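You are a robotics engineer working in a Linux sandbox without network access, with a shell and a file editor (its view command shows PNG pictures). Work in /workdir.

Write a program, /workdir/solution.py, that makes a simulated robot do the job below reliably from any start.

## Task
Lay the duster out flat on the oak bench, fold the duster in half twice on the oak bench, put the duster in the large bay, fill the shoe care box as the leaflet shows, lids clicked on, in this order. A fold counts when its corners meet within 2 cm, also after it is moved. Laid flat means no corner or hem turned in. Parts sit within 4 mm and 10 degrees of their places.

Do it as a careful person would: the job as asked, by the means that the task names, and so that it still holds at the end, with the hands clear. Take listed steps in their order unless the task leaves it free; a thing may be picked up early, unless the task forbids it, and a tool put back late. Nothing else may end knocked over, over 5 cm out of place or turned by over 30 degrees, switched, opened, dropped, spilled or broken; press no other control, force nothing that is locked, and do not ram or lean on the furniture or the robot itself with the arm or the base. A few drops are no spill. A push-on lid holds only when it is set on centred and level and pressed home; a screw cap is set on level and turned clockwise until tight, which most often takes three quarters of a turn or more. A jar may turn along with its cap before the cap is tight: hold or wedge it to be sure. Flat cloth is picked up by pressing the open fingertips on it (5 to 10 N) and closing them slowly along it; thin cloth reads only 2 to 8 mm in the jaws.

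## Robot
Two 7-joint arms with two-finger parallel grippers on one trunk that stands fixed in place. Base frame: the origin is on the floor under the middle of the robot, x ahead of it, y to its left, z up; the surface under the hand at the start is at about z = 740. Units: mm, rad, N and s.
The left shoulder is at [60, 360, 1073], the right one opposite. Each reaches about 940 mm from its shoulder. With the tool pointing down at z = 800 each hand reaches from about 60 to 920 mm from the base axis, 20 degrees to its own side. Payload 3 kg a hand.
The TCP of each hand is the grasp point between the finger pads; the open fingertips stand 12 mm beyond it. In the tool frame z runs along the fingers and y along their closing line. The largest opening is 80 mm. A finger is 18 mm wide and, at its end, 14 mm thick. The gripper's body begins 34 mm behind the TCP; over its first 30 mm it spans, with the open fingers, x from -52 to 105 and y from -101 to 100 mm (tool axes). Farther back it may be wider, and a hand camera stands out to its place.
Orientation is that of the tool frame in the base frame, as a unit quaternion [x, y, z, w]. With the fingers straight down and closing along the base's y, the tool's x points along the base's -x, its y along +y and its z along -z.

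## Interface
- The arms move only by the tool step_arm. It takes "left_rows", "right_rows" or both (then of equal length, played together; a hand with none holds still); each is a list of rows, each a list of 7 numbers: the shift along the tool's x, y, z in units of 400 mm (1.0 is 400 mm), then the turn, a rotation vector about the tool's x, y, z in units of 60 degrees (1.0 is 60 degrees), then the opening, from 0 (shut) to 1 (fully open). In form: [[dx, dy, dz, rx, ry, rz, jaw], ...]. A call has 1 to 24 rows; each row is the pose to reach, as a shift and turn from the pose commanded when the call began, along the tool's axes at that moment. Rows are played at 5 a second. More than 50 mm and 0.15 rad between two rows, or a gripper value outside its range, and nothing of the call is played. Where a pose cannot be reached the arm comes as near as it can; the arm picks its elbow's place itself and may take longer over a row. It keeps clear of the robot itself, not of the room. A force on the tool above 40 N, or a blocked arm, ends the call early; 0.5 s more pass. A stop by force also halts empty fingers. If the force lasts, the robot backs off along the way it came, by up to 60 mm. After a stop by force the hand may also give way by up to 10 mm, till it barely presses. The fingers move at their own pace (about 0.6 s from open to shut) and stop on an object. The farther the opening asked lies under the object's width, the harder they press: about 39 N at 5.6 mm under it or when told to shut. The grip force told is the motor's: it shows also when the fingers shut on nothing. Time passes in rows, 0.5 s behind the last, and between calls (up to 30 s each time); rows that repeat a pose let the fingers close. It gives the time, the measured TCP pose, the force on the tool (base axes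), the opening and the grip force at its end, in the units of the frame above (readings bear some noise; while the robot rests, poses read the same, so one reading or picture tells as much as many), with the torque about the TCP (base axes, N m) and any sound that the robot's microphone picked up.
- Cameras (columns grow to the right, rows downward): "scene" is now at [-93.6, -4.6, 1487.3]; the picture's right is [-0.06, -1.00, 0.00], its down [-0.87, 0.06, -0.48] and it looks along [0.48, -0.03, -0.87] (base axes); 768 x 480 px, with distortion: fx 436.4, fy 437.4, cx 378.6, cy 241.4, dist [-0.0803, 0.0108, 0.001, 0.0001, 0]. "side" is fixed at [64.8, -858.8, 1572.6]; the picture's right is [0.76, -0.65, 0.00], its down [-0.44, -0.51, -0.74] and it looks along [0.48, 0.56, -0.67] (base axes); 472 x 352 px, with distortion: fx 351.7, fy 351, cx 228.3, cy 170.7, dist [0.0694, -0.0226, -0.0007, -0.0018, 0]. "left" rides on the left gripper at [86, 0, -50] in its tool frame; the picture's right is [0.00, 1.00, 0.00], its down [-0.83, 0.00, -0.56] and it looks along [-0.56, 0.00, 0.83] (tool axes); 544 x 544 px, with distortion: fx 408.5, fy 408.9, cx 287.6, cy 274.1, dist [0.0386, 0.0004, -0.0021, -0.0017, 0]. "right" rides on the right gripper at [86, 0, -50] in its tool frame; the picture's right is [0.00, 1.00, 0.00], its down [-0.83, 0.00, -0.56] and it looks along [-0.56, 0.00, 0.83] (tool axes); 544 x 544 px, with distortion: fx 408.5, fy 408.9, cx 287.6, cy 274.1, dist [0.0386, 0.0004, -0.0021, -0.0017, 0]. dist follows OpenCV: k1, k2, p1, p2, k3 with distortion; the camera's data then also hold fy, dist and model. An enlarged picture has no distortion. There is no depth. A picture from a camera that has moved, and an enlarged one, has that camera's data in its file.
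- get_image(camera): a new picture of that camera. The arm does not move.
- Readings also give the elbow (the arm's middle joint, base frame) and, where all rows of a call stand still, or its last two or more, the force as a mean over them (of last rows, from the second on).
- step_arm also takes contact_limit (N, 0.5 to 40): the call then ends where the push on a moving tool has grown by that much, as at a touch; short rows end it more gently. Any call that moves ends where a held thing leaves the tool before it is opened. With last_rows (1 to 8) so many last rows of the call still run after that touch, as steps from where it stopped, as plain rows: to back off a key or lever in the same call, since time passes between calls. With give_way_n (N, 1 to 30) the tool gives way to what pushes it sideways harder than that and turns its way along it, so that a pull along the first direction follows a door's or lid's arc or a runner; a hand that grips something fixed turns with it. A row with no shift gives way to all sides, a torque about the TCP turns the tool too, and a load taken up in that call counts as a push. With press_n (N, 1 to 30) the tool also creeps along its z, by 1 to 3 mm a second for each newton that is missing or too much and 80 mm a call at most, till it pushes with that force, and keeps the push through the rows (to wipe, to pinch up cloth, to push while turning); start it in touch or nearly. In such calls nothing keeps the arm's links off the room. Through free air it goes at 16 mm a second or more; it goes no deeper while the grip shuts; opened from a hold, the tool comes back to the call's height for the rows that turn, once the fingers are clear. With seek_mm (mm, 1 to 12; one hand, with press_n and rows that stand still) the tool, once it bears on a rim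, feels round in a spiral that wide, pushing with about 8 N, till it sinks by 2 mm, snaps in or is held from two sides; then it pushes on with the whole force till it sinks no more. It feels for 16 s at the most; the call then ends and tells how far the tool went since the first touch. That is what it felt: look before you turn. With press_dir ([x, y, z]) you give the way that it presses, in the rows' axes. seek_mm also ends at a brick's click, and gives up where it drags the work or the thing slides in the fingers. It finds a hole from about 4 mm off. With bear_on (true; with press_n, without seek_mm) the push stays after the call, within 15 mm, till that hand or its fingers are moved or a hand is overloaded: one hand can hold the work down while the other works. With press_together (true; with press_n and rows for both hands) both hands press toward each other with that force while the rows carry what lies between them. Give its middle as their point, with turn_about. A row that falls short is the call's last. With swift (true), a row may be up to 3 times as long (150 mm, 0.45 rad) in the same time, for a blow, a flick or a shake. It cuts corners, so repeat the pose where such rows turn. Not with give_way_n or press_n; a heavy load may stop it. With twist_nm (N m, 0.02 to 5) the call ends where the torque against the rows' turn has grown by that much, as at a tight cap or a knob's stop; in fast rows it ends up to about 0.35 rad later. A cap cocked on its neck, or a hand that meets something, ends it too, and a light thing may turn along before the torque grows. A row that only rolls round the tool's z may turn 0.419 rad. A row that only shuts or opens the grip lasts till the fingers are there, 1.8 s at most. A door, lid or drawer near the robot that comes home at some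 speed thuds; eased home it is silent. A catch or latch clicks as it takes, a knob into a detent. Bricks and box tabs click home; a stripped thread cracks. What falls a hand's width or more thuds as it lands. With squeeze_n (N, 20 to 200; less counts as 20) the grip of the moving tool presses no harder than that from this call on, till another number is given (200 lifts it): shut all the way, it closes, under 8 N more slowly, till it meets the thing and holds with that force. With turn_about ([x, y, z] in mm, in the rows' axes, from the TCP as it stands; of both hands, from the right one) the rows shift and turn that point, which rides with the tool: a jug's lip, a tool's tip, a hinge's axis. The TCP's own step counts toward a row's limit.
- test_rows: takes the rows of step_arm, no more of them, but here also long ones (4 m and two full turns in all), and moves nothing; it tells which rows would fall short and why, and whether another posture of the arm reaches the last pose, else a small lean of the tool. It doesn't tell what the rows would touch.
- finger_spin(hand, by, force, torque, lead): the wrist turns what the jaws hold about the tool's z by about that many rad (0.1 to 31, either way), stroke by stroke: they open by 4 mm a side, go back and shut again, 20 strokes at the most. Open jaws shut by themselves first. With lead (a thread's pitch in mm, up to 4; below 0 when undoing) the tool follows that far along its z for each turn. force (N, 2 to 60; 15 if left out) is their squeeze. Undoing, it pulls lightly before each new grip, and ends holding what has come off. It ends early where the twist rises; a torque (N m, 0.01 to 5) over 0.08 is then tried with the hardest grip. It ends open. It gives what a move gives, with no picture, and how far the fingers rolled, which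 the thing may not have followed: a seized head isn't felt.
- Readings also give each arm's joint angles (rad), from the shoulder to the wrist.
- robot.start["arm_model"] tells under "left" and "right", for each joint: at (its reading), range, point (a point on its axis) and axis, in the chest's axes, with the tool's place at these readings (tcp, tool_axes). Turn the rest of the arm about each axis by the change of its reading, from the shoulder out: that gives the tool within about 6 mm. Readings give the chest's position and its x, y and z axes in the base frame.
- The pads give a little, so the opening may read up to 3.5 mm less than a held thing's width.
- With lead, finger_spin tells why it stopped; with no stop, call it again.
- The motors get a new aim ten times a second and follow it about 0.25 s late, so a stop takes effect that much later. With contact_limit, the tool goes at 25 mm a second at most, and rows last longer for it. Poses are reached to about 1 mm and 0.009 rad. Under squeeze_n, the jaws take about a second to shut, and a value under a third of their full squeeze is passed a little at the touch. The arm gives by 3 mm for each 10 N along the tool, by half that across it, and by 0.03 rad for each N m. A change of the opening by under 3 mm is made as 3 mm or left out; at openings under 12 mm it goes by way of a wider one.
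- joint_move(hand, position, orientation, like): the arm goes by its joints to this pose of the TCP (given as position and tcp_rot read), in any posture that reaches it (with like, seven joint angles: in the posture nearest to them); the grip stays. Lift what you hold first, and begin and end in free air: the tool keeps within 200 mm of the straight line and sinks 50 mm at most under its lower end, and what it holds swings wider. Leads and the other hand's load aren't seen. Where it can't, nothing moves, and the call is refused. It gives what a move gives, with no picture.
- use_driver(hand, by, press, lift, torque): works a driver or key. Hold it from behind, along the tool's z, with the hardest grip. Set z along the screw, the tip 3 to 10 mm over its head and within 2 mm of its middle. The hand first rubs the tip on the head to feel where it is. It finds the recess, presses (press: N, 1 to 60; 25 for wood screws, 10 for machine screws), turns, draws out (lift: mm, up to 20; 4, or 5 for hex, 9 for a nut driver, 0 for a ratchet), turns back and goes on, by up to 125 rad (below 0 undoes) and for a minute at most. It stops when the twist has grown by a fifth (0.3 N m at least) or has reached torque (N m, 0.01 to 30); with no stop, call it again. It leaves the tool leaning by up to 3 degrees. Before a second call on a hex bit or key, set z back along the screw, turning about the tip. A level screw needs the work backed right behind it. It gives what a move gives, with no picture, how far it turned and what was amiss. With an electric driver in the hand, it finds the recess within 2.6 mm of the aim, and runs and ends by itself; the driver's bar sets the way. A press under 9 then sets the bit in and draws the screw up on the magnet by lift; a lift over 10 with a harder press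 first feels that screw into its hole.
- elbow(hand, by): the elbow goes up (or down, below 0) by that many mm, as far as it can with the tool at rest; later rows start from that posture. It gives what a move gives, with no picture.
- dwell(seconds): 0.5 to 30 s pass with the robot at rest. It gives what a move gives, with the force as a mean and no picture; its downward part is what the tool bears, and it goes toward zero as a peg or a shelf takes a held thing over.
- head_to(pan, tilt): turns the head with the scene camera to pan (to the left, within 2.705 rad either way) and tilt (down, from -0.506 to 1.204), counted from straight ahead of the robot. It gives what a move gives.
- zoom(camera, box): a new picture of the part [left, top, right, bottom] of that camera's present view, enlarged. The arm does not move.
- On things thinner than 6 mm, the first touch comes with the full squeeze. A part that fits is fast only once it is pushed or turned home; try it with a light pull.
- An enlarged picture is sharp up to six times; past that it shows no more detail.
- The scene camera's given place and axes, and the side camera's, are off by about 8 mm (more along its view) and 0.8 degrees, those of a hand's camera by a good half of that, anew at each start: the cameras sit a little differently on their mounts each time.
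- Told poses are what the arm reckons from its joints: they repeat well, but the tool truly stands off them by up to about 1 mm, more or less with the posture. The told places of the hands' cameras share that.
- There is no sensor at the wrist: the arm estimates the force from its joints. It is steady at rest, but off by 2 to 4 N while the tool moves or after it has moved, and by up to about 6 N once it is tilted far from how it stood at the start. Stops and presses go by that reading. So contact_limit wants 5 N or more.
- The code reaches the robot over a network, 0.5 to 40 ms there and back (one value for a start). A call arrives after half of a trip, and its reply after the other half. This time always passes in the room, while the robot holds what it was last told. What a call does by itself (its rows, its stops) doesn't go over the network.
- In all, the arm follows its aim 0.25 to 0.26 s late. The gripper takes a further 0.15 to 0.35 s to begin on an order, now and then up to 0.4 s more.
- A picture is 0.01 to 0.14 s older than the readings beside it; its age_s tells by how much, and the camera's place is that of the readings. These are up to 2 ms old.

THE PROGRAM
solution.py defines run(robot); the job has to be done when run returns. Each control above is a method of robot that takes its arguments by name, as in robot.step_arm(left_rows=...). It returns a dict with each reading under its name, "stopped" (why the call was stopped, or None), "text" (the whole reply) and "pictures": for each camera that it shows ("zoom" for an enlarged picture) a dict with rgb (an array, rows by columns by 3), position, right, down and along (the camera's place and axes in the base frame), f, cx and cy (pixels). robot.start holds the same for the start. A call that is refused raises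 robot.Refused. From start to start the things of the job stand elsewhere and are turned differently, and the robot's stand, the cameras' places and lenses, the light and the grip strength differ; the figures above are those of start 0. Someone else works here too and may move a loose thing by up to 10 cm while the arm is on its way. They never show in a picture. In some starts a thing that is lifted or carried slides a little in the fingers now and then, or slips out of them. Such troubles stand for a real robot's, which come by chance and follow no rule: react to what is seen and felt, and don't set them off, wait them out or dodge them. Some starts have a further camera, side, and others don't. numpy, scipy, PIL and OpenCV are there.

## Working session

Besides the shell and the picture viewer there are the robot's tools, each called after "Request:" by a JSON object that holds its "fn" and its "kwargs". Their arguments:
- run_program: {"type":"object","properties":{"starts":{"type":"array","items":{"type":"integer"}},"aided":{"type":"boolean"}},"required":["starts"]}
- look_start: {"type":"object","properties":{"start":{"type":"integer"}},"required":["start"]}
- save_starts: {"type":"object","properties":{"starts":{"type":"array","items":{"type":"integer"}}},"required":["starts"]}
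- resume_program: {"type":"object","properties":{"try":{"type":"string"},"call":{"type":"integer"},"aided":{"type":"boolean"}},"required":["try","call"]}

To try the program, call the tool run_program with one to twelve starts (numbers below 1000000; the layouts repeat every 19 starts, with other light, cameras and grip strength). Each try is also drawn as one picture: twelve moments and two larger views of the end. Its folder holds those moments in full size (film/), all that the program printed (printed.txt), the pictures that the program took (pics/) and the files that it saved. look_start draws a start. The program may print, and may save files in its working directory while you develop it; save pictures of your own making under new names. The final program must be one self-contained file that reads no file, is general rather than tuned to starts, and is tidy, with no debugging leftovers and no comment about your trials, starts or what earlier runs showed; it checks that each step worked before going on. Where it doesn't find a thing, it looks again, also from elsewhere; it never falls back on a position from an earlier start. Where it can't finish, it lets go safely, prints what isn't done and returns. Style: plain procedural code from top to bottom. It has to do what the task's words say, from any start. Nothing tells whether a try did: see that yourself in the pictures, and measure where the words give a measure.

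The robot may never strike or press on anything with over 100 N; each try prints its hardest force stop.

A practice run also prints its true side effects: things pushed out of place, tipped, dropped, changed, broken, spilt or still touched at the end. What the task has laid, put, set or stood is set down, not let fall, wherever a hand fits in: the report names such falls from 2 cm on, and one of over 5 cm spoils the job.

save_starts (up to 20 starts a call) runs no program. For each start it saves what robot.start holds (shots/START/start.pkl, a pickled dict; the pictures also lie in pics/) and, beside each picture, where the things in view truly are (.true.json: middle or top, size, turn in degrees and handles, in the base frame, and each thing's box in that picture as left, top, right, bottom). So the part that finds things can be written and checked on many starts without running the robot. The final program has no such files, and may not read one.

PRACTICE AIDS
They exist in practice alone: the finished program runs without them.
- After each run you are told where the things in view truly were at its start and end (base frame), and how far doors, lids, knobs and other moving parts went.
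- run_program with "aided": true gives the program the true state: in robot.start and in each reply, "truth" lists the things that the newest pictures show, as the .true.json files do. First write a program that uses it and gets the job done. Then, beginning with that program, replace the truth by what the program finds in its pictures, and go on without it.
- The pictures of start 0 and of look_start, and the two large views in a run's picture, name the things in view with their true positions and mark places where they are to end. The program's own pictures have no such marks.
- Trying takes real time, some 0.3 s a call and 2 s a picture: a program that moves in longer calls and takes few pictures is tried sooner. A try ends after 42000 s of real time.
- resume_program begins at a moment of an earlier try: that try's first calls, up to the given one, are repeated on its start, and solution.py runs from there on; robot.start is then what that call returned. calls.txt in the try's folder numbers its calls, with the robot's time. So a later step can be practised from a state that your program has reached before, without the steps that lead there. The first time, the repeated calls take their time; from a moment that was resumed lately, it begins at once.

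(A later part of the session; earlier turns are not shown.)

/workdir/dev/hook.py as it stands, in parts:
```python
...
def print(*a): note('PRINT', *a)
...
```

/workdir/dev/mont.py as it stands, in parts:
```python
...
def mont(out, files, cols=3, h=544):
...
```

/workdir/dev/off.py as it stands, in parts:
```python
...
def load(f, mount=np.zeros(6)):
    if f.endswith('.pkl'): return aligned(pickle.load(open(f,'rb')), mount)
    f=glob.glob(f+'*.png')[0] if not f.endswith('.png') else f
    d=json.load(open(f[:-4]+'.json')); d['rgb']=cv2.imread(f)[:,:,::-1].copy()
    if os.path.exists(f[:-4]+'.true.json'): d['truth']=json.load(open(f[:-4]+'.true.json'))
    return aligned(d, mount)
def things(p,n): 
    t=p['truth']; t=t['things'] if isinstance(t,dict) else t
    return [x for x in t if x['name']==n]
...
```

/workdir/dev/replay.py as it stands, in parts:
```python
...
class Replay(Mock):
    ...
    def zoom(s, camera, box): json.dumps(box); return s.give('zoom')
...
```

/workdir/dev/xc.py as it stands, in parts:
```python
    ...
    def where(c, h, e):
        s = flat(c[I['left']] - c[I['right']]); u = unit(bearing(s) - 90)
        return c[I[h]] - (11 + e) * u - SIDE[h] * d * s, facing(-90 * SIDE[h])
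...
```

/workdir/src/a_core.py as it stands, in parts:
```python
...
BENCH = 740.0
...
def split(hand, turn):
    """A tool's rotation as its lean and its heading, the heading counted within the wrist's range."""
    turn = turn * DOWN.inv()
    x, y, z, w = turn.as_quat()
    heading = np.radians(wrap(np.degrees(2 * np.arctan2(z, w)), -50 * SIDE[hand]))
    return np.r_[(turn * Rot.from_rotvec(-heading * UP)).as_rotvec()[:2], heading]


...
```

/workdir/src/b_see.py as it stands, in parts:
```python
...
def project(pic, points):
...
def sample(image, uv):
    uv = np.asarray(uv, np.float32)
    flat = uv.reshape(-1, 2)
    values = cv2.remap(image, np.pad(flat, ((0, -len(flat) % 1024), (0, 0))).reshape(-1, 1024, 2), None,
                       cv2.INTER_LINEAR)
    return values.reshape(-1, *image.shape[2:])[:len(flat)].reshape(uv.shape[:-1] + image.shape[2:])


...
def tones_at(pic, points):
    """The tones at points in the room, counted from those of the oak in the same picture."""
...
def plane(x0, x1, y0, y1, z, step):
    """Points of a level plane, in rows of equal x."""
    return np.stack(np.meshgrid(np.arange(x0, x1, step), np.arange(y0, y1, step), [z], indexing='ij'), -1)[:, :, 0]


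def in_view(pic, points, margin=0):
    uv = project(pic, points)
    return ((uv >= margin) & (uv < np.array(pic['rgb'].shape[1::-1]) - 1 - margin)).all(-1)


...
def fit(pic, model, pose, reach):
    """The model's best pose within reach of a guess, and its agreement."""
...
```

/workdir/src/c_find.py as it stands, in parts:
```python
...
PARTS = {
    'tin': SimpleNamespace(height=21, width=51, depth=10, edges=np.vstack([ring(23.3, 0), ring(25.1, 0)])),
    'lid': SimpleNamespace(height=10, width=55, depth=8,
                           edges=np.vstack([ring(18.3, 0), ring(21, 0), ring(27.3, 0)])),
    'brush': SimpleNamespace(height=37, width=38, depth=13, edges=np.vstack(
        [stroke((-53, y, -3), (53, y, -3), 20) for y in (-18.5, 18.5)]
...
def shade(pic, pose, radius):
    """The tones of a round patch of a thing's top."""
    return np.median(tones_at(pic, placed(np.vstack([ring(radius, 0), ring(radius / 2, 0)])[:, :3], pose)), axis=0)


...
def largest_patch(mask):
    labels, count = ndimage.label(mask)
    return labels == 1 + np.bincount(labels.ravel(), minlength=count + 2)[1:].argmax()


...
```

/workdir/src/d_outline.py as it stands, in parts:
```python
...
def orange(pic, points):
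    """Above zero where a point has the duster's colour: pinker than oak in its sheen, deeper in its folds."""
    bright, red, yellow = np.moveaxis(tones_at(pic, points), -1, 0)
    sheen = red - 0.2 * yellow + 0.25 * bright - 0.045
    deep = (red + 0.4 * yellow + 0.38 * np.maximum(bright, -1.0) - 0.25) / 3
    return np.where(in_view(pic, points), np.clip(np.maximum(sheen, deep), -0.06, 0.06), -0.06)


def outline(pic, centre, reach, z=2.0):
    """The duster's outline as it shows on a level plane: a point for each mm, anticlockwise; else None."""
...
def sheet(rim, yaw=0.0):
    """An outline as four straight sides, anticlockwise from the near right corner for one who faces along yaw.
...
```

View /workdir/tmp/m.png

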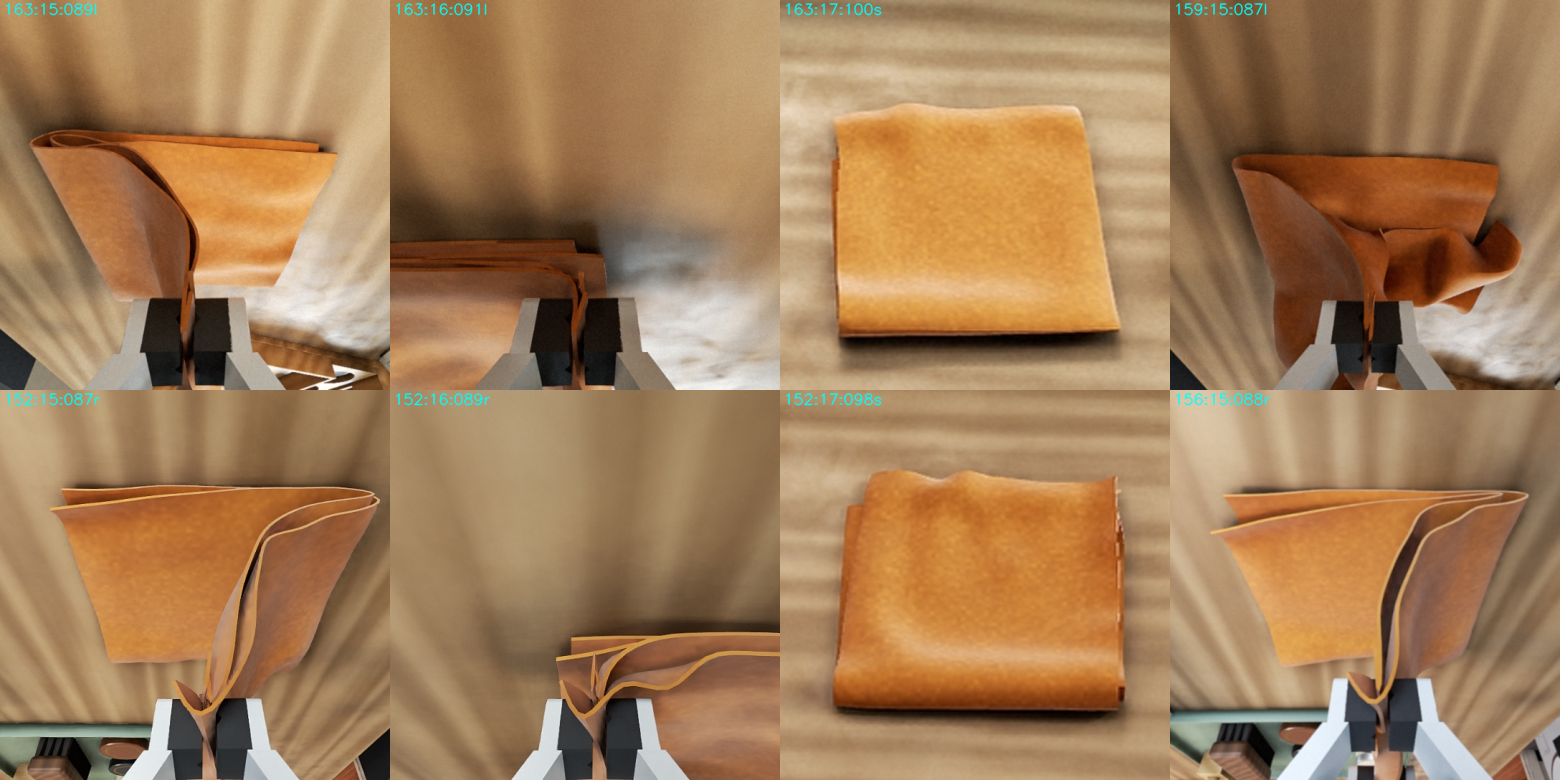

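```bash
cd /workdir; grep -v 'untw\|mount\|spot\|  miss' runs/020_start2/log.txt | cut -c1-200 | awk '/===== \[lid,cream/,/===== \[tin,black/' | sed -n 5,14p;  grep -v 'untw\|mount\|spot\|  miss' runs/020_start2/log.txt | cut -c1-200 | awk '/===== \[brush/,0'; ls runs/020_start2/pics | tail -42 | grep png | tr '\n' ' '; cat dev/off.py
```

```text
107|123 carried 54.6
111|127   TEXT stopped in row 3 (left hand): the force on the tool passed its limit at 40 N (the readings are from after the stop); the commanded pose is now the measured one
115|134 measure right lid [392.3,2.0,750.0,0.00] moved [-0.69,2.0,0.00,0.00] 0.71 true-est [0.69,-1.0,0.00] tilt 0
121|139 gripped right 54.9 [-0.61,-0.10,0.40] [-0.30,-1.8,0.60]
122|139 measure right lid [390.9,3.1,751.4,0.00] moved [-1.4,1.1,1.4,0.00] 0.71 true-est [1.1,-1.1,-0.41] tilt 0
124|143 measure right lid [740.9,-340.8,826.0,28.7] moved [-1.4,0.81,1.1,0.00] 0.68 true-est [1.1,-1.2,-1.0] tilt 0
129|147 lowered [0.29,0.47,1.5] [-0.80,-1.9,5.6]
130|149   TEXT heard: snap
130|149 pressed [0.79,0.87,0.20] [-11.4,-1.9,29.5]
134|153 box [677.6,-267.8,740.0,-7.3] [-0.12,0.06,0.00,0.00] 0.70
170|194 ===== [brush,brown]
170|194 heading 88.8 -20 15.3
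172|198 measure left brush [719.7,326.5,782.0,89.7] moved [1.4,0.38,0.00,0.89] 0.68 true-est [-1.7,1.5,0.00] tilt 0
178|204 gripped left 37.4 [0.72,-0.00,0.20] [0.90,0.90,-0.90]
179|208 carried 37.4
187|220 measure right brush [392.1,2.2,777.0,90.5] moved [-0.94,2.2,0.00,0.77] 0.62 true-est [1.9,-1.2,0.00] tilt 0
193|226 gripped right 37.4 [0.54,0.21,0.50] [0.10,-0.10,0.90]
194|226 measure right brush [390.4,4.2,777.8,90.5] moved [-1.6,2.1,0.84,0.06] 0.46 true-est [2.6,-3.2,-0.84] tilt 0
196|229 measure right brush [808.4,-284.2,849.3,82.6] moved [-1.8,-0.19,0.38,-0.06] 0.54 true-est [2.6,-0.77,-0.27] tilt 0
201|236 lowered [0.57,0.57,0.10] [0.10,-1.0,3.6]
205|240 box [678.0,-267.8,740.0,-7.3] [0.56,-0.38,0.00,0.06] 0.70
206|240 measure right brush [810.0,-284.1,785.7,82.4] moved [-0.38,0.44,0.66,-0.24] 0.73 true-est [1.0,-0.93,-0.66] tilt 0
206|240 ===== [dauber,cream]
206|240 heading -35 0 9.9
208|244 measure left dauber [775.5,445.9,835.0,-33.8] moved [0.44,0.38,0.00,0.00] 0.57 true-est [-0.50,2.1,0.00] tilt 0
214|250 gripped left 25.4 [0.20,0.06,-0.10] [-0.50,-0.80,-0.30]
215|254 carried 25.4
220|263 measure right dauber [393.1,3.0,830.0,29.5] moved [0.06,3.0,0.00,0.00] 0.62 true-est [-0.06,-2.0,0.00] tilt 0
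226|271 gripped right 25.8 [0.34,0.60,0.30] [-1.7,0.60,1.0]
227|271 measure right dauber [392.2,4.1,831.5,29.0] moved [-0.81,1.1,1.5,0.00] 0.42 true-est [-0.25,-1.1,-1.5] tilt 0
229|275 measure right dauber [799.1,-367.7,904.1,28.8] moved [-1.2,0.81,1.4,0.00] 0.35 true-est [0.94,-0.29,-1.1] tilt 0
234|281 lowered [-0.01,-0.57,-0.20] [1.5,-1.6,3.1]
238|285 box [677.5,-267.3,740.0,-7.5] [-0.56,0.50,0.00,-0.20] 0.62
239|285 measure right dauber [798.7,-365.6,839.2,-30.1] moved [-1.8,1.4,1.2,0.00] 0.62 true-est [1.3,-1.4,-1.2] tilt 0
239|285 ===== [dauber,black]
239|285 heading 0 0 61.0
241|287 measure left dauber [775.9,385.2,835.0,1.6] moved [0.69,-0.50,0.00,0.00] 0.57 true-est [-0.88,2.8,0.00] tilt 0
247|292 gripped left 25.4 [0.23,0.15,-0.70] [-0.70,-0.20,0.60]
248|296 carried 25.4
255|307 measure right dauber [390.9,2.2,830.0,29.9] moved [-2.1,2.2,0.00,0.00] 0.68 true-est [1.1,-0.25,0.00] tilt 1
261|312 gripped right 25.9 [0.76,-0.15,0.10] [-1.0,-0.20,1.0]
262|312 measure right dauber [391.1,3.2,831.6,29.6] moved [0.12,1.0,1.6,0.00] 0.47 true-est [-0.06,-0.25,-1.6] tilt 1
264|316 measure right dauber [821.6,-202.0,905.5,29.2] moved [1.1,1.6,1.2,0.00] 0.49 true-est [-0.59,-1.0,-1.5] tilt 1
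269|322 lowered [-0.03,-0.31,4.5] [-1.3,-1.2,1.2]
270|339   TEXT the right tool went since the first touch: [2.9, 2.2, -1.4]
270|339 sought [3.0,1.5,-1.4] [-4.5,-2.2,8.0]
271|340 lowered [2.8,1.2,-1.5] [-5.6,-1.8,7.2]
275|344 box [679.2,-266.7,740.0,-7.4] [1.8,0.56,0.00,0.10] 0.49
276|344 measure right dauber [825.2,-199.5,836.5,32.6] moved [4.1,2.9,-1.5,0.00] 0.66 true-est [-1.2,-2.5,1.5] tilt 0
276|344 END real 1422.9
import os, sys, glob, pickle, json, re, time
os.chdir('/workdir')
for _f in sorted(glob.glob('src/[a-e]_*.py')): exec(open(_f).read())
sys.path.insert(0,'dev'); from mont import mont
np.set_printoptions(precision=2, suppress=True, linewidth=200)
def note(*a, **k): pass
def load(f, mount=np.zeros(6)):
    if f.endswith('.pkl'): return aligned(pickle.load(open(f,'rb')), mount)
    f=glob.glob(f+'*.png')[0] if not f.endswith('.png') else f
    d=json.load(open(f[:-4]+'.json')); d['rgb']=cv2.imread(f)[:,:,::-1].copy()
    if os.path.exists(f[:-4]+'.true.json'): d['truth']=json.load(open(f[:-4]+'.true.json'))
    return aligned(d, mount)
def things(p,n): 
    t=p['truth']; t=t['things'] if isinstance(t,dict) else t
    return [x for x in t if x['name']==n]
def draw(pic, items, crop=None, k=2):
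    im=cv2.resize(pic['rgb'][:,:,::-1],None,fx=k,fy=k,interpolation=cv2.INTER_CUBIC); al=[]
    for model,pose in items:
        uv=(project(pic,placed(model[:,:3],pose))+.5)*k-.5; al.append(uv)
        for u,v in uv: cv2.circle(im,(int(round(u*8)),int(round(v*8))),9,(0,255,0),-1,cv2.LINE_AA,3)
    if crop:
        al=np.vstack(al); c=(al.min(0)+al.max(0))/2; s=int((al.max(0)-al.min(0)).max()+crop)
        im=cv2.getRectSubPix(im,(s,s),tuple(map(float,c)))
    return im
def radial(pic, pose, rs, blur=0.8):
    return np.array([np.sqrt(edge_strength(pic, ring(r,0,n=120), pose, blur)[0]).mean() for r in rs])
def peaks(xs, v): return [(round(float(xs[i]),2), round(float(v[i]),2)) for i in range(1,len(v)-1) if v[i]>v[i-1] and v[i]>=v[i+1] and v[i]>0.15]
NAME={'tin':'polish tin','lid':'polish lid','brush':'shining brush','dauber':'polish dauber'}ls: cannot access 'runs/020_start2/pics': No such file or directory
```

```bash
cd /workdir; ls runs/020_start2 runs/020_start2/film | tr '\n' ' '; ls runs/051_start171/pics | head -40 | tr '\n' ' '; ls shots | tr '\n' ' '; df -h /workdir | tail -1; nproc; cat > /tmp/v.py <<'E'
exec(open('/workdir/dev/off.py').read())
ims=[]
for k in (171,186,180,177):
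    fs=sorted(glob.glob(f'runs/051_start{k}/pics/*zoom.png')); ims.append(cv2.imread(fs[0]))
    if k in (171,186): ims.append(cv2.imread(fs[1]))
out=np.vstack([np.hstack([cv2.resize(i,(512,320),interpolation=cv2.INTER_AREA) for i in ims[j:j+3]]) for j in (0,3)])
cv2.imwrite('tmp/m.png',out)
E
python3 /tmp/v.py
```

```text
runs/020_start2: calls.txt film.png log.txt printed.txt solution.py state_026.pkl state_062.pkl state_098.pkl state_135.pkl state_170.pkl state_206.pkl state_239.pkl state_276.pkl 000_left.json 000_left.png 000_right.json 000_right.png 000_scene.json 000_scene.png 000_side.json 000_side.png 003_scene.json 003_scene.png 004_zoom.json 004_zoom.png 005_zoom.json 005_zoom.png 007_left.json 007_left.png 008_right.json 008_right.png 011_left.json 011_left.png 012_right.json 012_right.png 014_left.json 014_left.png 015_right.json 015_right.png 017_left.json 017_left.png 018_right.json 018_right.png 021_left.json 021_left.png 022_right.json 022_right.png 024_left.json 024_left.png 025_right.json 025_right.png 028_scene.json 028_scene.png 0 1 10 11 12 13 14 15 16 17 18 2 3 4 5 6 7 8 9 /dev/vda        252G  7.3G   74G   9% /
2ls: cannot access 'runs/020_start2/film': No such file or directory
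```

```bash
cd /workdir; cat > /tmp/v.py <<'E'
exec(open('/workdir/dev/off.py').read())
ims=[]
for k in (171,186,180,177):
    fs=sorted(glob.glob(f'runs/051_start{k}/pics/*zoom.png')); ims.append(cv2.imread(fs[0]))
    if k in (171,186): ims.append(cv2.imread(fs[1]))
out=np.vstack([np.hstack([cv2.resize(i,(512,320),interpolation=cv2.INTER_AREA) for i in ims[j:j+3]]) for j in (0,3)])
f=cv2.imread('runs/020_start2/film.png'); print(f.shape); h=f.shape[0]; f=f[int(h*0.55):]; f=cv2.resize(f,(1536,int(f.shape[0]*1536/f.shape[1])),interpolation=cv2.INTER_AREA)
cv2.imwrite('tmp/m.png',np.vstack([out,f]))
E
python3 /tmp/v.py; ls runs/051_start171/pics | grep true | head -3
```

```text
(1000, 1280, 3)
```

View /workdir/tmp/m.png

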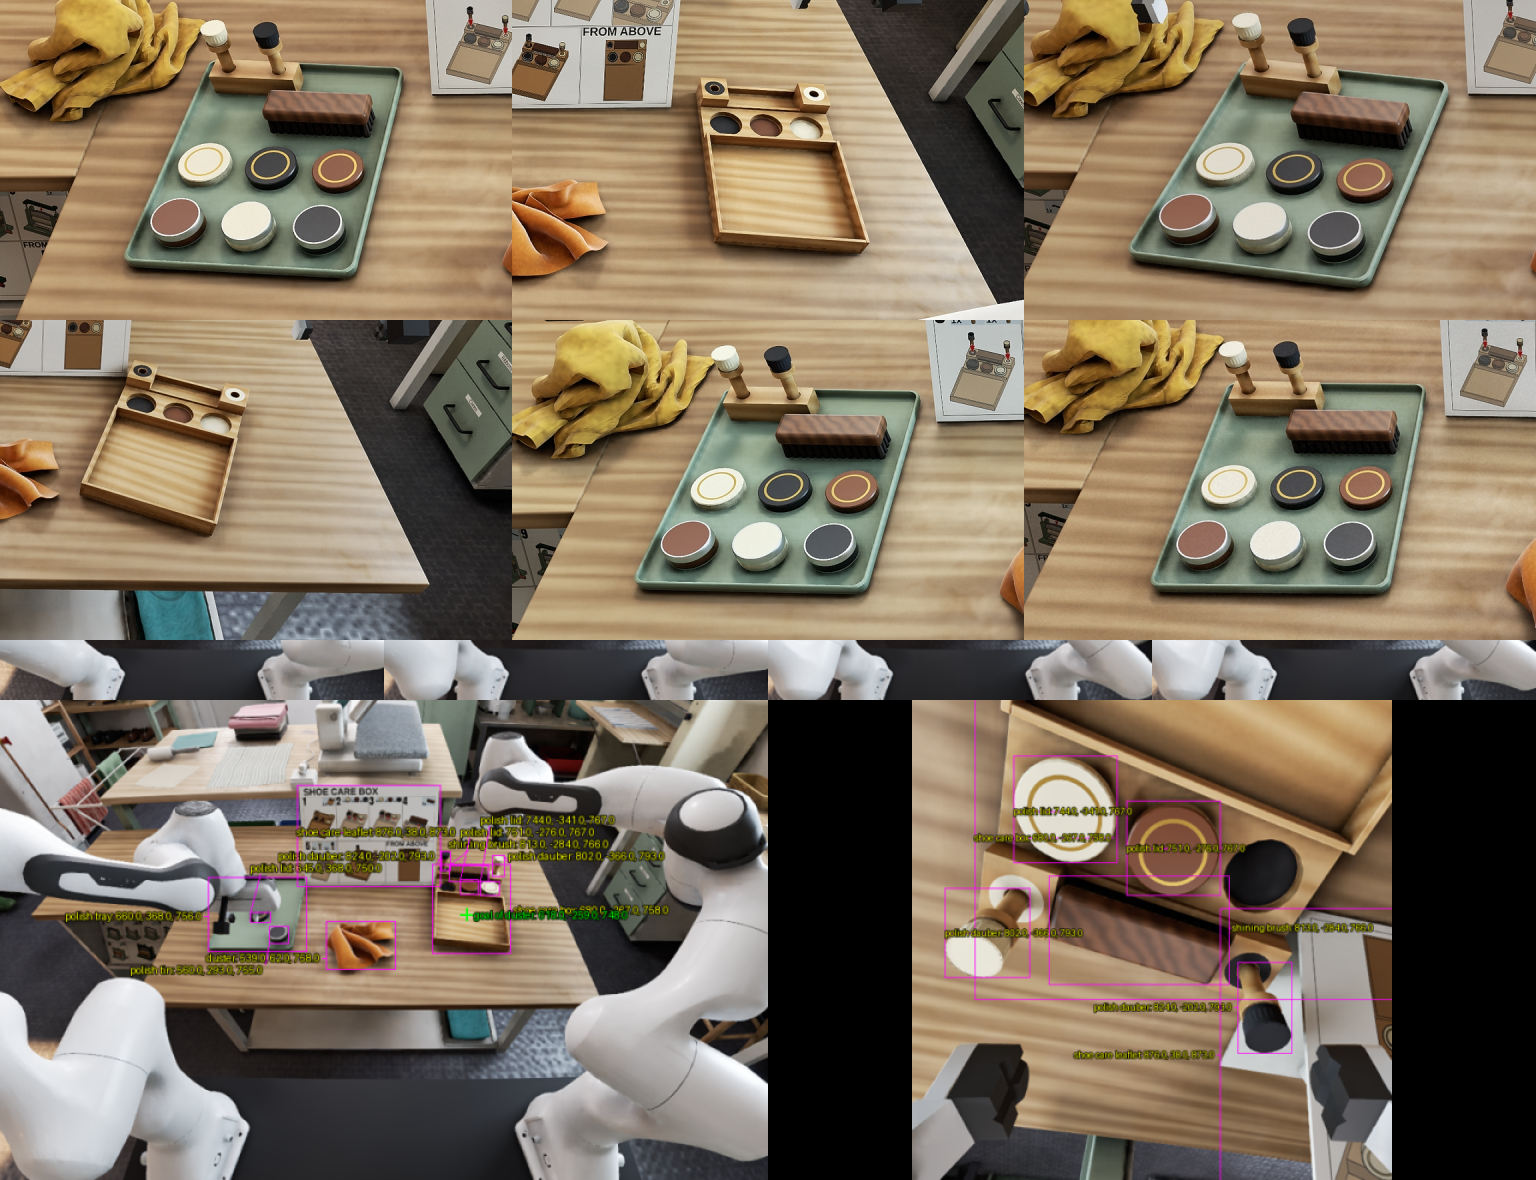

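```bash
cd /workdir; cat > /tmp/v.py <<'E'
import glob,re,ast,numpy as np
n=0
for f in sorted(glob.glob('/workdir/runs/0[2-5]*_start*/log.txt')):
    for l in open(f):
        if ' found ' in l:
            d=ast.literal_eval(l[l.index('{'):]); n+=1
            P={k:np.array(v[:2]) for k,v in d.items()}
            u=P['tin','brown']-P['tin','black']; L=np.linalg.norm(u); u/=L; w=np.array([u[1],-u[0]])
            rel={k:np.array([(p-P['tin','black'])@w,(p-P['tin','black'])@u]) for k,p in P.items()}
            ref={('tin','black'):(0,0),('tin','brown'):(0,150),('tin','cream'):(0,75),('lid','brown'):(85,0),('lid','black'):(85,75),('lid','cream'):(85,150),('brush','brown'):(160,35),('dauber','cream'):(215,155),('dauber','black'):(215,95)}
            bad={k:rel[k].round().tolist() for k in ref if np.linalg.norm(rel[k]-ref[k])>6}
            wells=re.search(r'\] (\[\w+,\w+,\w+\]) (\[\w+,\w+\])',l).groups()
            if bad or wells!=('[black,brown,cream]','[black,cream]'): print(f[14:-8],wells,bad)
print(n)
E
python3 /tmp/v.py; grep -h 'spot tin\|spot lid' runs/051_start*/log.txt | cut -d' ' -f3- | tr '\n' ' '; grep -h 'spot brush\|spot dauber' runs/05*_start*/log.txt | cut -d' ' -f4- | tr '\n' ' '; ls -d runs/*/pics | wc -l
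```

```text
046_start101 ('[black,brown,cream]', '[black,cream]') {('tin', 'cream'): [85.0, 74.0]}
049_start135 ('[black,brown,cream]', '[black,cream]') {('tin', 'cream'): [86.0, 76.0]}
049_start136 ('[black,brown,cream]', '[black,cream]') {('tin', 'cream'): [84.0, 74.0]}
049_start139 ('[black,brown,cream]', '[black,cream]') {('brush', 'brown'): [156.0, 30.0]}
050_start153 ('[black,brown,cream]', '[black,cream]') {('tin', 'cream'): [84.0, 79.0]}
050_start154 ('[black,brown,cream]', '[black,cream]') {('tin', 'cream'): [86.0, 74.0]}
050_start156 ('[black,brown,cream]', '[black,cream]') {('tin', 'cream'): [83.0, 79.0]}
050_start159 ('[black,brown,cream]', '[black,cream]') {('tin', 'cream'): [84.0, 75.0]}
051_start175 ('[black,brown,cream]', '[black,cream]') {('tin', 'cream'): [85.0, 74.0]}
051_start177 ('[black,brown,cream]', '[black,cream]') {('tin', 'cream'): [86.0, 75.0]}
051_start186 ('[black,brown,cream]', '[black,cream]') {('tin', 'cream'): [85.0, 74.0]}
62
tin [79,79,70,61] lid [79,79,78] tin [79,78,66,63] lid [78,77,76] tin [82,80,69,62] lid [78,77,76] tin [80,80,63,63] lid [77,77,77] tin [80,80,65,61] lid [78,77,74] tin [79,77,77,65] lid [79,78,78] tin [80,78,63,59] lid [78,76,73] tin [80,77,73,66] lid [78,77,76] tin [76,75,71,58] lid [80,79,77] tin [79,77,74,61] lid [80,79,78] tin [79,78,72,57] lid [79,78,77] tin [80,79,63,61] lid [79,77,76] [55] [66,66] [62] [70,67] [57] [67,65] [56] [70,69] [58] [69,68] [60] [68,66] [57] [64,62] [56] [66,63] [59] [66,65] [58] [67,65] [58] [65,63] [61] [66,64] [56] [66,63] [62] [68,64] [54] [66,65] [56] [66,66] [55] [67,66] [62] [67,64] [56] [67,64] [57] [68,63] [62] [66,65] [57] [65,65] [56] [67,66] [61] [67,66] 86
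```

```bash
cd /workdir; cat > /tmp/v.py <<'E'
exec(open('/workdir/dev/off.py').read())
import ast, collections
S=collections.defaultdict(list); X=collections.defaultdict(list)
for d in sorted(glob.glob('runs/0[45]*_start*'))[-48:]:
    fs=sorted(glob.glob(d+'/pics/*zoom.png'))
    if len(fs)<3 or not os.path.exists(d+'/log.txt'): continue
    L=open(d+'/log.txt').read()
    m=re.findall(r'mount \[(.*?)\] \[(.*?)\]',L)
    if ' found ' not in L or len(m)<5: continue
    mount=np.r_[eval(m[4][0]), np.radians(np.array(eval(m[4][1]))/10)]
    l=[l for l in L.split('\n') if ' found ' in l][0]; P={k:np.array(v) for k,v in ast.literal_eval(l[l.index('{'):]).items()}
    P['tin','cream']=(P['tin','black']+P['tin','brown'])/2
    pic=load(fs[2],mount)
    for k,p in P.items():
        S[k].append(shade(pic,p,9 if k[0]=='dauber' else 14))
        if k[0] in('tin','lid'):
            for kind in ('tin','lid'):
                q=p[:3]+(p[:3]-pic['at'])*(745+PARTS[kind].height-p[2])/(p[2]-pic['at'][2])
                X[k,kind].append(fit(pic,PARTS[kind].edges,np.r_[q,0],(6,6,0,0))[1])
for k,v in S.items(): v=np.array(v); print(k,len(v),v.min(0),v.max(0))
for k,v in X.items(): print(k,np.percentile(v,[0,10,50,90,100]))
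E
python3 /tmp/v.py
```

```text
('tin', 'brown') 47 [-0.35  0.11 -0.14] [-0.22  0.19 -0.04]
('tin', 'black') 47 [-0.52 -0.21 -0.3 ] [-0.01 -0.08 -0.16]
('tin', 'cream') 47 [ 0.38 -0.2  -0.22] [ 0.57 -0.13 -0.16]
('lid', 'brown') 47 [-0.37 -0.03 -0.15] [ 0.15  0.21 -0.03]
('lid', 'cream') 47 [ 0.37 -0.19 -0.21] [ 0.56 -0.13 -0.16]
('lid', 'black') 47 [-0.7  -0.2  -0.31] [-0.36 -0.11 -0.2 ]
('brush', 'brown') 47 [-0.19  0.01 -0.13] [-0.04  0.06 -0.08]
('dauber', 'cream') 47 [ 0.39 -0.2  -0.21] [ 0.57 -0.13 -0.16]
('dauber', 'black') 47 [-0.98 -0.22 -0.32] [-0.86 -0.12 -0.25]
(('tin', 'brown'), 'tin') [0.77 0.78 0.8  0.81 0.83]
(('tin', 'brown'), 'lid') [0.3  0.35 0.39 0.4  0.41]
(('tin', 'black'), 'tin') [0.77 0.78 0.8  0.83 0.84]
(('tin', 'black'), 'lid') [0.37 0.38 0.4  0.41 0.43]
(('tin', 'cream'), 'tin') [0.62 0.64 0.67 0.72 0.73]
(('tin', 'cream'), 'lid') [0.21 0.24 0.26 0.28 0.29]
(('lid', 'brown'), 'tin') [0.56 0.57 0.59 0.61 0.63]
(('lid', 'brown'), 'lid') [0.75 0.76 0.78 0.8  0.82]
(('lid', 'cream'), 'tin') [0.54 0.56 0.57 0.6  0.62]
(('lid', 'cream'), 'lid') [0.75 0.77 0.78 0.8  0.81]
(('lid', 'black'), 'tin') [0.59 0.61 0.62 0.64 0.66]
(('lid', 'black'), 'lid') [0.75 0.77 0.79 0.8  0.81]
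```

```bash
cd /workdir; cat > /tmp/v.py <<'E'
exec(open('/workdir/dev/off.py').read())
p=pickle.load(open('runs/051_start186/my_053s.pkl','rb')); c=np.array(things(p,'duster')[0]['own_corners']).mean(0)
rim=outline(p,c,240); s=sheet(rim); print(s)
pts=plane(c[0]-200,c[0]+200,c[1]-200,c[1]+200,742,0.5)
im=sample(p['rgb'],project(p,pts))[:,:,::-1].copy()
for q in rim: cv2.circle(im,(int((q[1]-c[1]+200)*2),int((q[0]-c[0]+200)*2)),1,(255,0,0),-1)
o=cv2.cvtColor(((orange(p,pts)+0.06)/0.12*255).astype(np.uint8),cv2.COLOR_GRAY2BGR)
cv2.imwrite('tmp/m.png',cv2.resize(np.hstack([im,o])[::-1,::-1],None,fx=.7,fy=.7,interpolation=cv2.INTER_AREA))
E
python3 /tmp/v.py; grep -h 'OPEN' runs/04[679]_start*/log.txt runs/05*_start*/log.txt | sed 's/.*\] \[\[/[/' | awk -F'],' '{print $2}' | cut -d, -f1 | sort -n | uniq -c | tr '\n' ' '
```

```text
namespace(corners=array([[ 421.53, -120.48,  742.  ],
       [ 716.43, -106.75,  742.  ],
       [ 709.12,  186.03,  742.  ],
       [ 416.37,  174.86,  742.  ]]), middle=array([565.86,  33.42, 742.  ]), stray=5.9984777310691415, sides=array([295.22, 292.87, 292.97, 295.39]), yaw=np.float64(1.8209136215066906))
      1 [392       1 [435       1 [586       1 [652      35 stray       1 4       7 5       9 6       4 7       1 15 
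```

View /workdir/tmp/m.png

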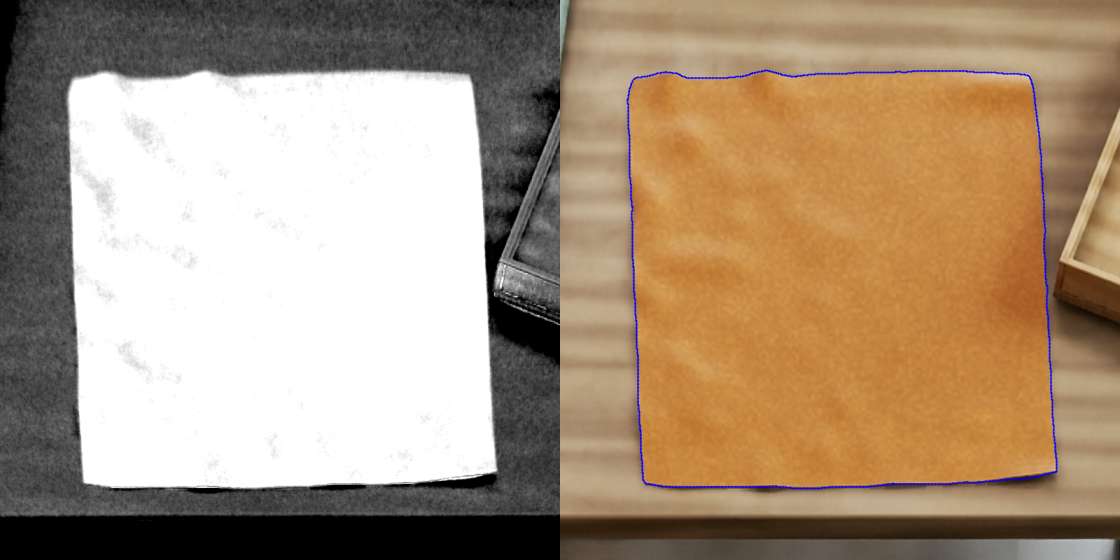

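```bash
cd /workdir; tail -5 runs/050_start155/log.txt | cut -c1-160; tail -4 runs/050_start153/log.txt | cut -c1-160; tail -7 runs/050_start158/log.txt | cut -c1-160; python3 dev/pics.py 300 5 050_155:-2~ 050_153:-2~ 050_158:-1 050_152:-2~ 050_156:-2~ 050_163:-2
```

```text
73|104   miss right [-1.2,-0.80,-3.0] 0.00
75|108 FOLD1 L[-1,0,15] R[-2,15,0][741,741] [[302,149,294,144],12,-4]
77|111 corner right [676.0,-86.4,742.0] true-est []
78|111 STUCK the duster is not where it was
78|111 END real 725.3
75|110 FOLD1 L[6,-5,16] R[7,1,0][741,741] [[298,145,301,153],6,-34]
77|114 corner right [626.7,-241.0,742.0] true-est []
78|114 STUCK the duster is not where it was
78|114 END real 786.8
101|159 slant 7 [569.0,-110.1,748.0]
105|168   miss right [-1.3,-0.60,-2.8] 0.01
107|171 SPREAD 21/19[[6,0,8],[-13,-1,-1],[-1,6,-3]] z746 [[150,153,134,159],11,68]
109|173 spine [6.3,15.2,0.00] -22.7
112|177 pinched [[right,[551.3,-151.9,760.3],0.00]]
115|180 STUCK the duster is not where it was
115|180 END real 1239.7
```

View /workdir/tmp/m.png

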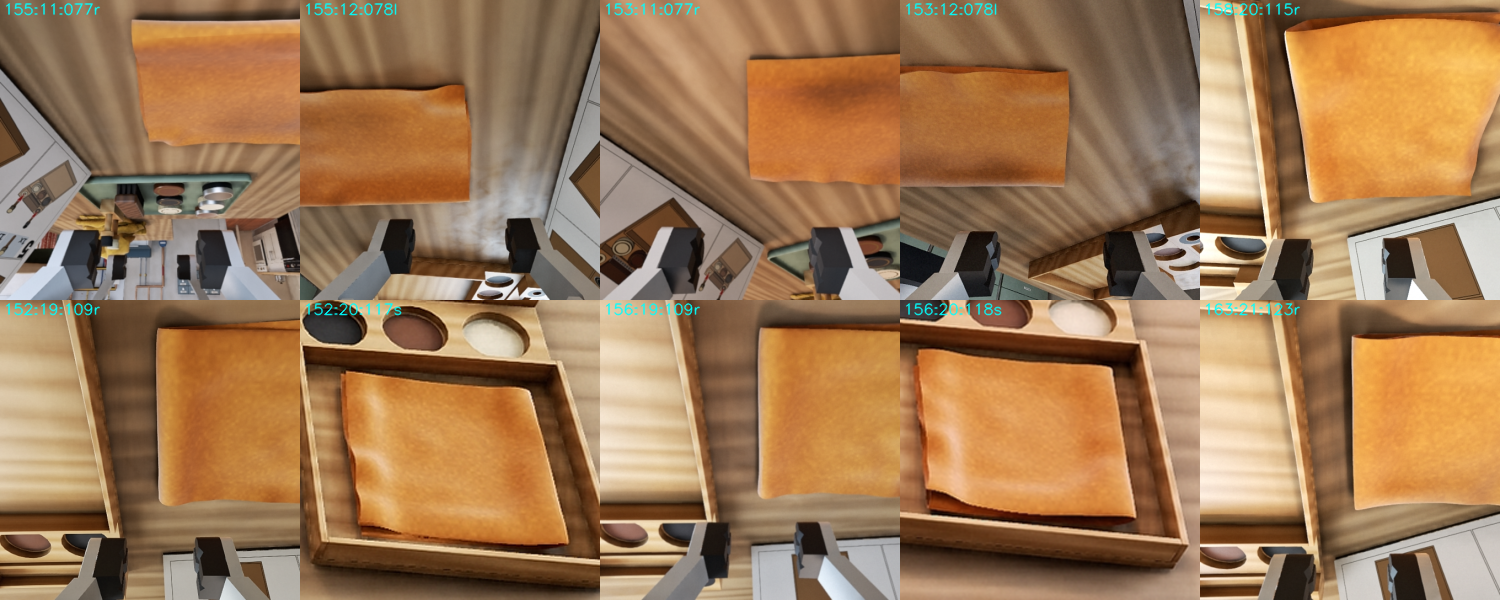

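```bash
cd /workdir; cat > /tmp/v.py <<'E'
exec(open('/workdir/dev/off.py').read())
ims=[]
for f in ['050_start155/my_078l','050_start153/my_078l','050_start158/my_109r']:
    p=pickle.load(open('runs/%s.pkl'%f,'rb')); c=np.array(things(p,'duster')[0]['own_corners'])[2] if 'l' in f[-1] else np.array([560,-160,742.])
    print(p['oak'] if 'oak' in p else None); pts=plane(c[0]-130,c[0]+130,c[1]-130,c[1]+130,742,1)
    im=sample(p['rgb'],project(p,pts))[:,:,::-1].copy(); rim=outline(p,c,130); print(p['oak'])
    if rim is not None:
        for q in rim: cv2.circle(im,(int((q[1]-c[1]+130)),int((q[0]-c[0]+130))),1,(255,0,0),-1)
    o=cv2.cvtColor(((orange(p,pts)+0.06)/0.12*255).astype(np.uint8),cv2.COLOR_GRAY2BGR)
    ims.append(np.vstack([im[::-1,::-1],o[::-1,::-1]]))
cv2.imwrite('tmp/m.png',cv2.resize(np.hstack(ims),None,fx=1.3,fy=1.3))
E
python3 /tmp/v.py
```

```text
None
[4.77 0.19 0.26]
None
[4.68 0.21 0.25]
None
[5.13 0.19 0.3 ]
```

View /workdir/tmp/m.png

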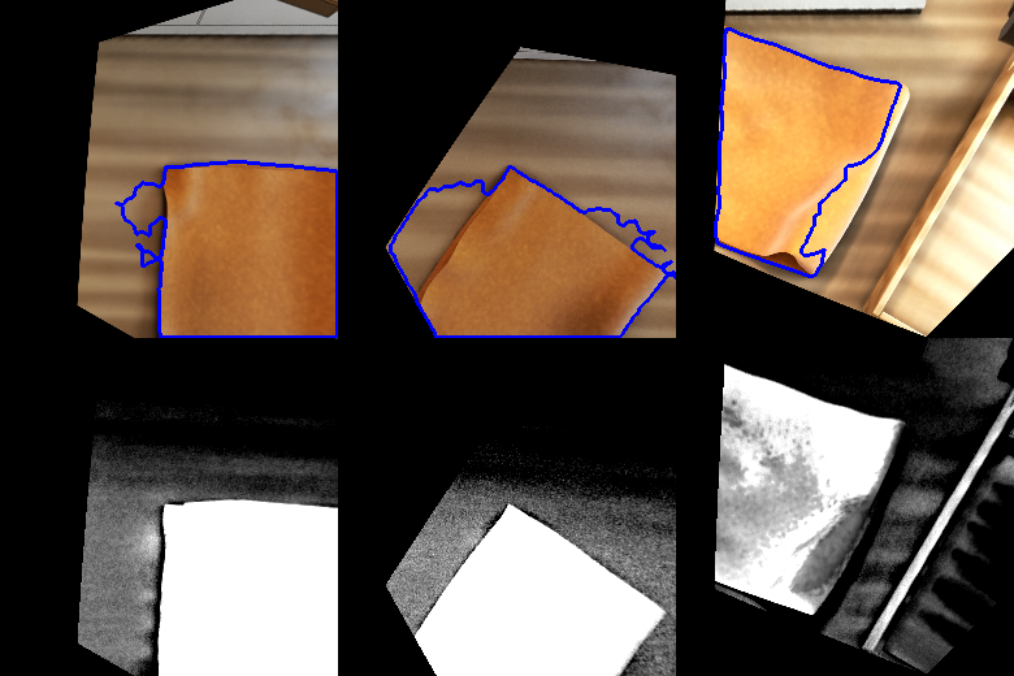

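```bash
cd /workdir; cp src/d_outline.py dev/d_outline_051.py.txt; cp src/d_work.py dev/d_work_051.py.txt; cat > /tmp/v.py <<'E'
exec(open('/workdir/dev/off.py').read())
old=outline
def cloth_mask(pic, points):
    t = tones_at(pic, points)
    bright, red, yellow = np.moveaxis(t, -1, 0)
    sheen = red - 0.2 * yellow + 0.25 * bright - 0.045
    deep = (red + 0.4 * yellow + 0.38 * np.maximum(bright, -1.0) - 0.25) / 3
    glare = np.where(bright + red + pic['oak'][:2].sum() > 5.53, (yellow - 0.12) / 2, -1)
    score = ndimage.gaussian_filter(np.where(in_view(pic, points), np.clip(np.max([sheen, deep, glare], axis=0), -0.1, 0.15), -0.1), 1.0)
    seeds = np.where(ndimage.binary_erosion(score > 0.07, iterations=2), 2, ndimage.binary_erosion(score < -0.01, iterations=1, border_value=1)).astype(np.int32)
    image = np.clip(cv2.GaussianBlur(t, (0, 0), 0.7) * [50, 260, 120] + [128, 60, 80], 0, 255).astype(np.uint8)
    return (cv2.watershed(image, seeds) == 2).astype(np.uint8)
def new(pic, centre, reach, z=2.0):
    points = plane(centre[0] - reach, centre[0] + reach, centre[1] - reach, centre[1] + reach, BENCH + z, 1)
    disc = cv2.getStructuringElement(cv2.MORPH_ELLIPSE, (7, 7))
    mask = cloth_mask(pic, points)
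    mask = ndimage.binary_fill_holes(cv2.morphologyEx(mask, cv2.MORPH_CLOSE, disc)).astype(np.uint8)
    core = largest_patch(cv2.morphologyEx(mask, cv2.MORPH_OPEN, disc, iterations=3)).astype(np.uint8)
    if core.sum() < 2500:
        return None
    mask &= cv2.dilate(core, disc, iterations=5)
    rim = max(cv2.findContours(mask, cv2.RETR_EXTERNAL, cv2.CHAIN_APPROX_NONE)[0], key=len)[:, 0]
    rim = ndimage.gaussian_filter1d(points[rim[:, 1], rim[:, 0]], 1.0, axis=0, mode='wrap')
    along = np.r_[0, np.cumsum(np.linalg.norm(np.diff(rim, axis=0), axis=1))]
    return np.stack([np.interp(np.arange(along[-1]), along, v) for v in rim.T], 1)
from scipy.spatial import cKDTree
res=[]
for f in sorted(glob.glob('runs/049_start*/my_*.pkl')+glob.glob('runs/05*_start*/my_*.pkl')):
    p=pickle.load(open(f,'rb')); d=things(p,'duster') if p.get('truth') else []
    if not d: continue
    if f[-5] in 'lr':
        if p['at'][2]<850: continue
        c=p['at']+p['axes'][:,2]*(742-p['at'][2])/p['axes'][2,2]; R=130
    else: c=np.array(d[0]['centre']); R=200
    a,b=old(p,c,R),new(p,c,R)
    if a is None or b is None: h=99 if (a is None)!=(b is None) else 0
    else: h=max(cKDTree(a).query(b)[0].max(),cKDTree(b).query(a)[0].max())
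    res.append((h,f,c,R,a,b))
H=np.array([r[0] for r in res]); print(len(H),np.percentile(H,[10,50,75,90,95]),(H>8).sum())
res.sort(key=lambda r:-r[0]); ims=[]
for h,f,c,R,a,b in res[:int((H>6).sum())][::max(1,int((H>6).sum())//35)][:35]:
    p=pickle.load(open(f,'rb')); k=220/(2*R); pts=plane(c[0]-R,c[0]+R-.01,c[1]-R,c[1]+R-.01,742,1/k)
    im=sample(p['rgb'],project(p,pts))[:,:,::-1].copy()
    for rim,col in ((a,(255,0,0)),(b,(0,255,0))):
        if rim is not None: cv2.polylines(im,[np.round((rim[:,[1,0]]-c[[1,0]]+R)*k).astype(np.int32)],True,col,1)
    im=im[::-1,::-1].copy(); cv2.putText(im,f[14:17]+f[-8:-4]+' %d'%h,(2,12),0,0.4,(255,255,0),1); ims.append(im)
mont('tmp/m.png',ims,7,220)
E
python3 /tmp/v.py
```

```text
525 [ 2.01  7.   19.69 48.63 70.7 ] 236
```

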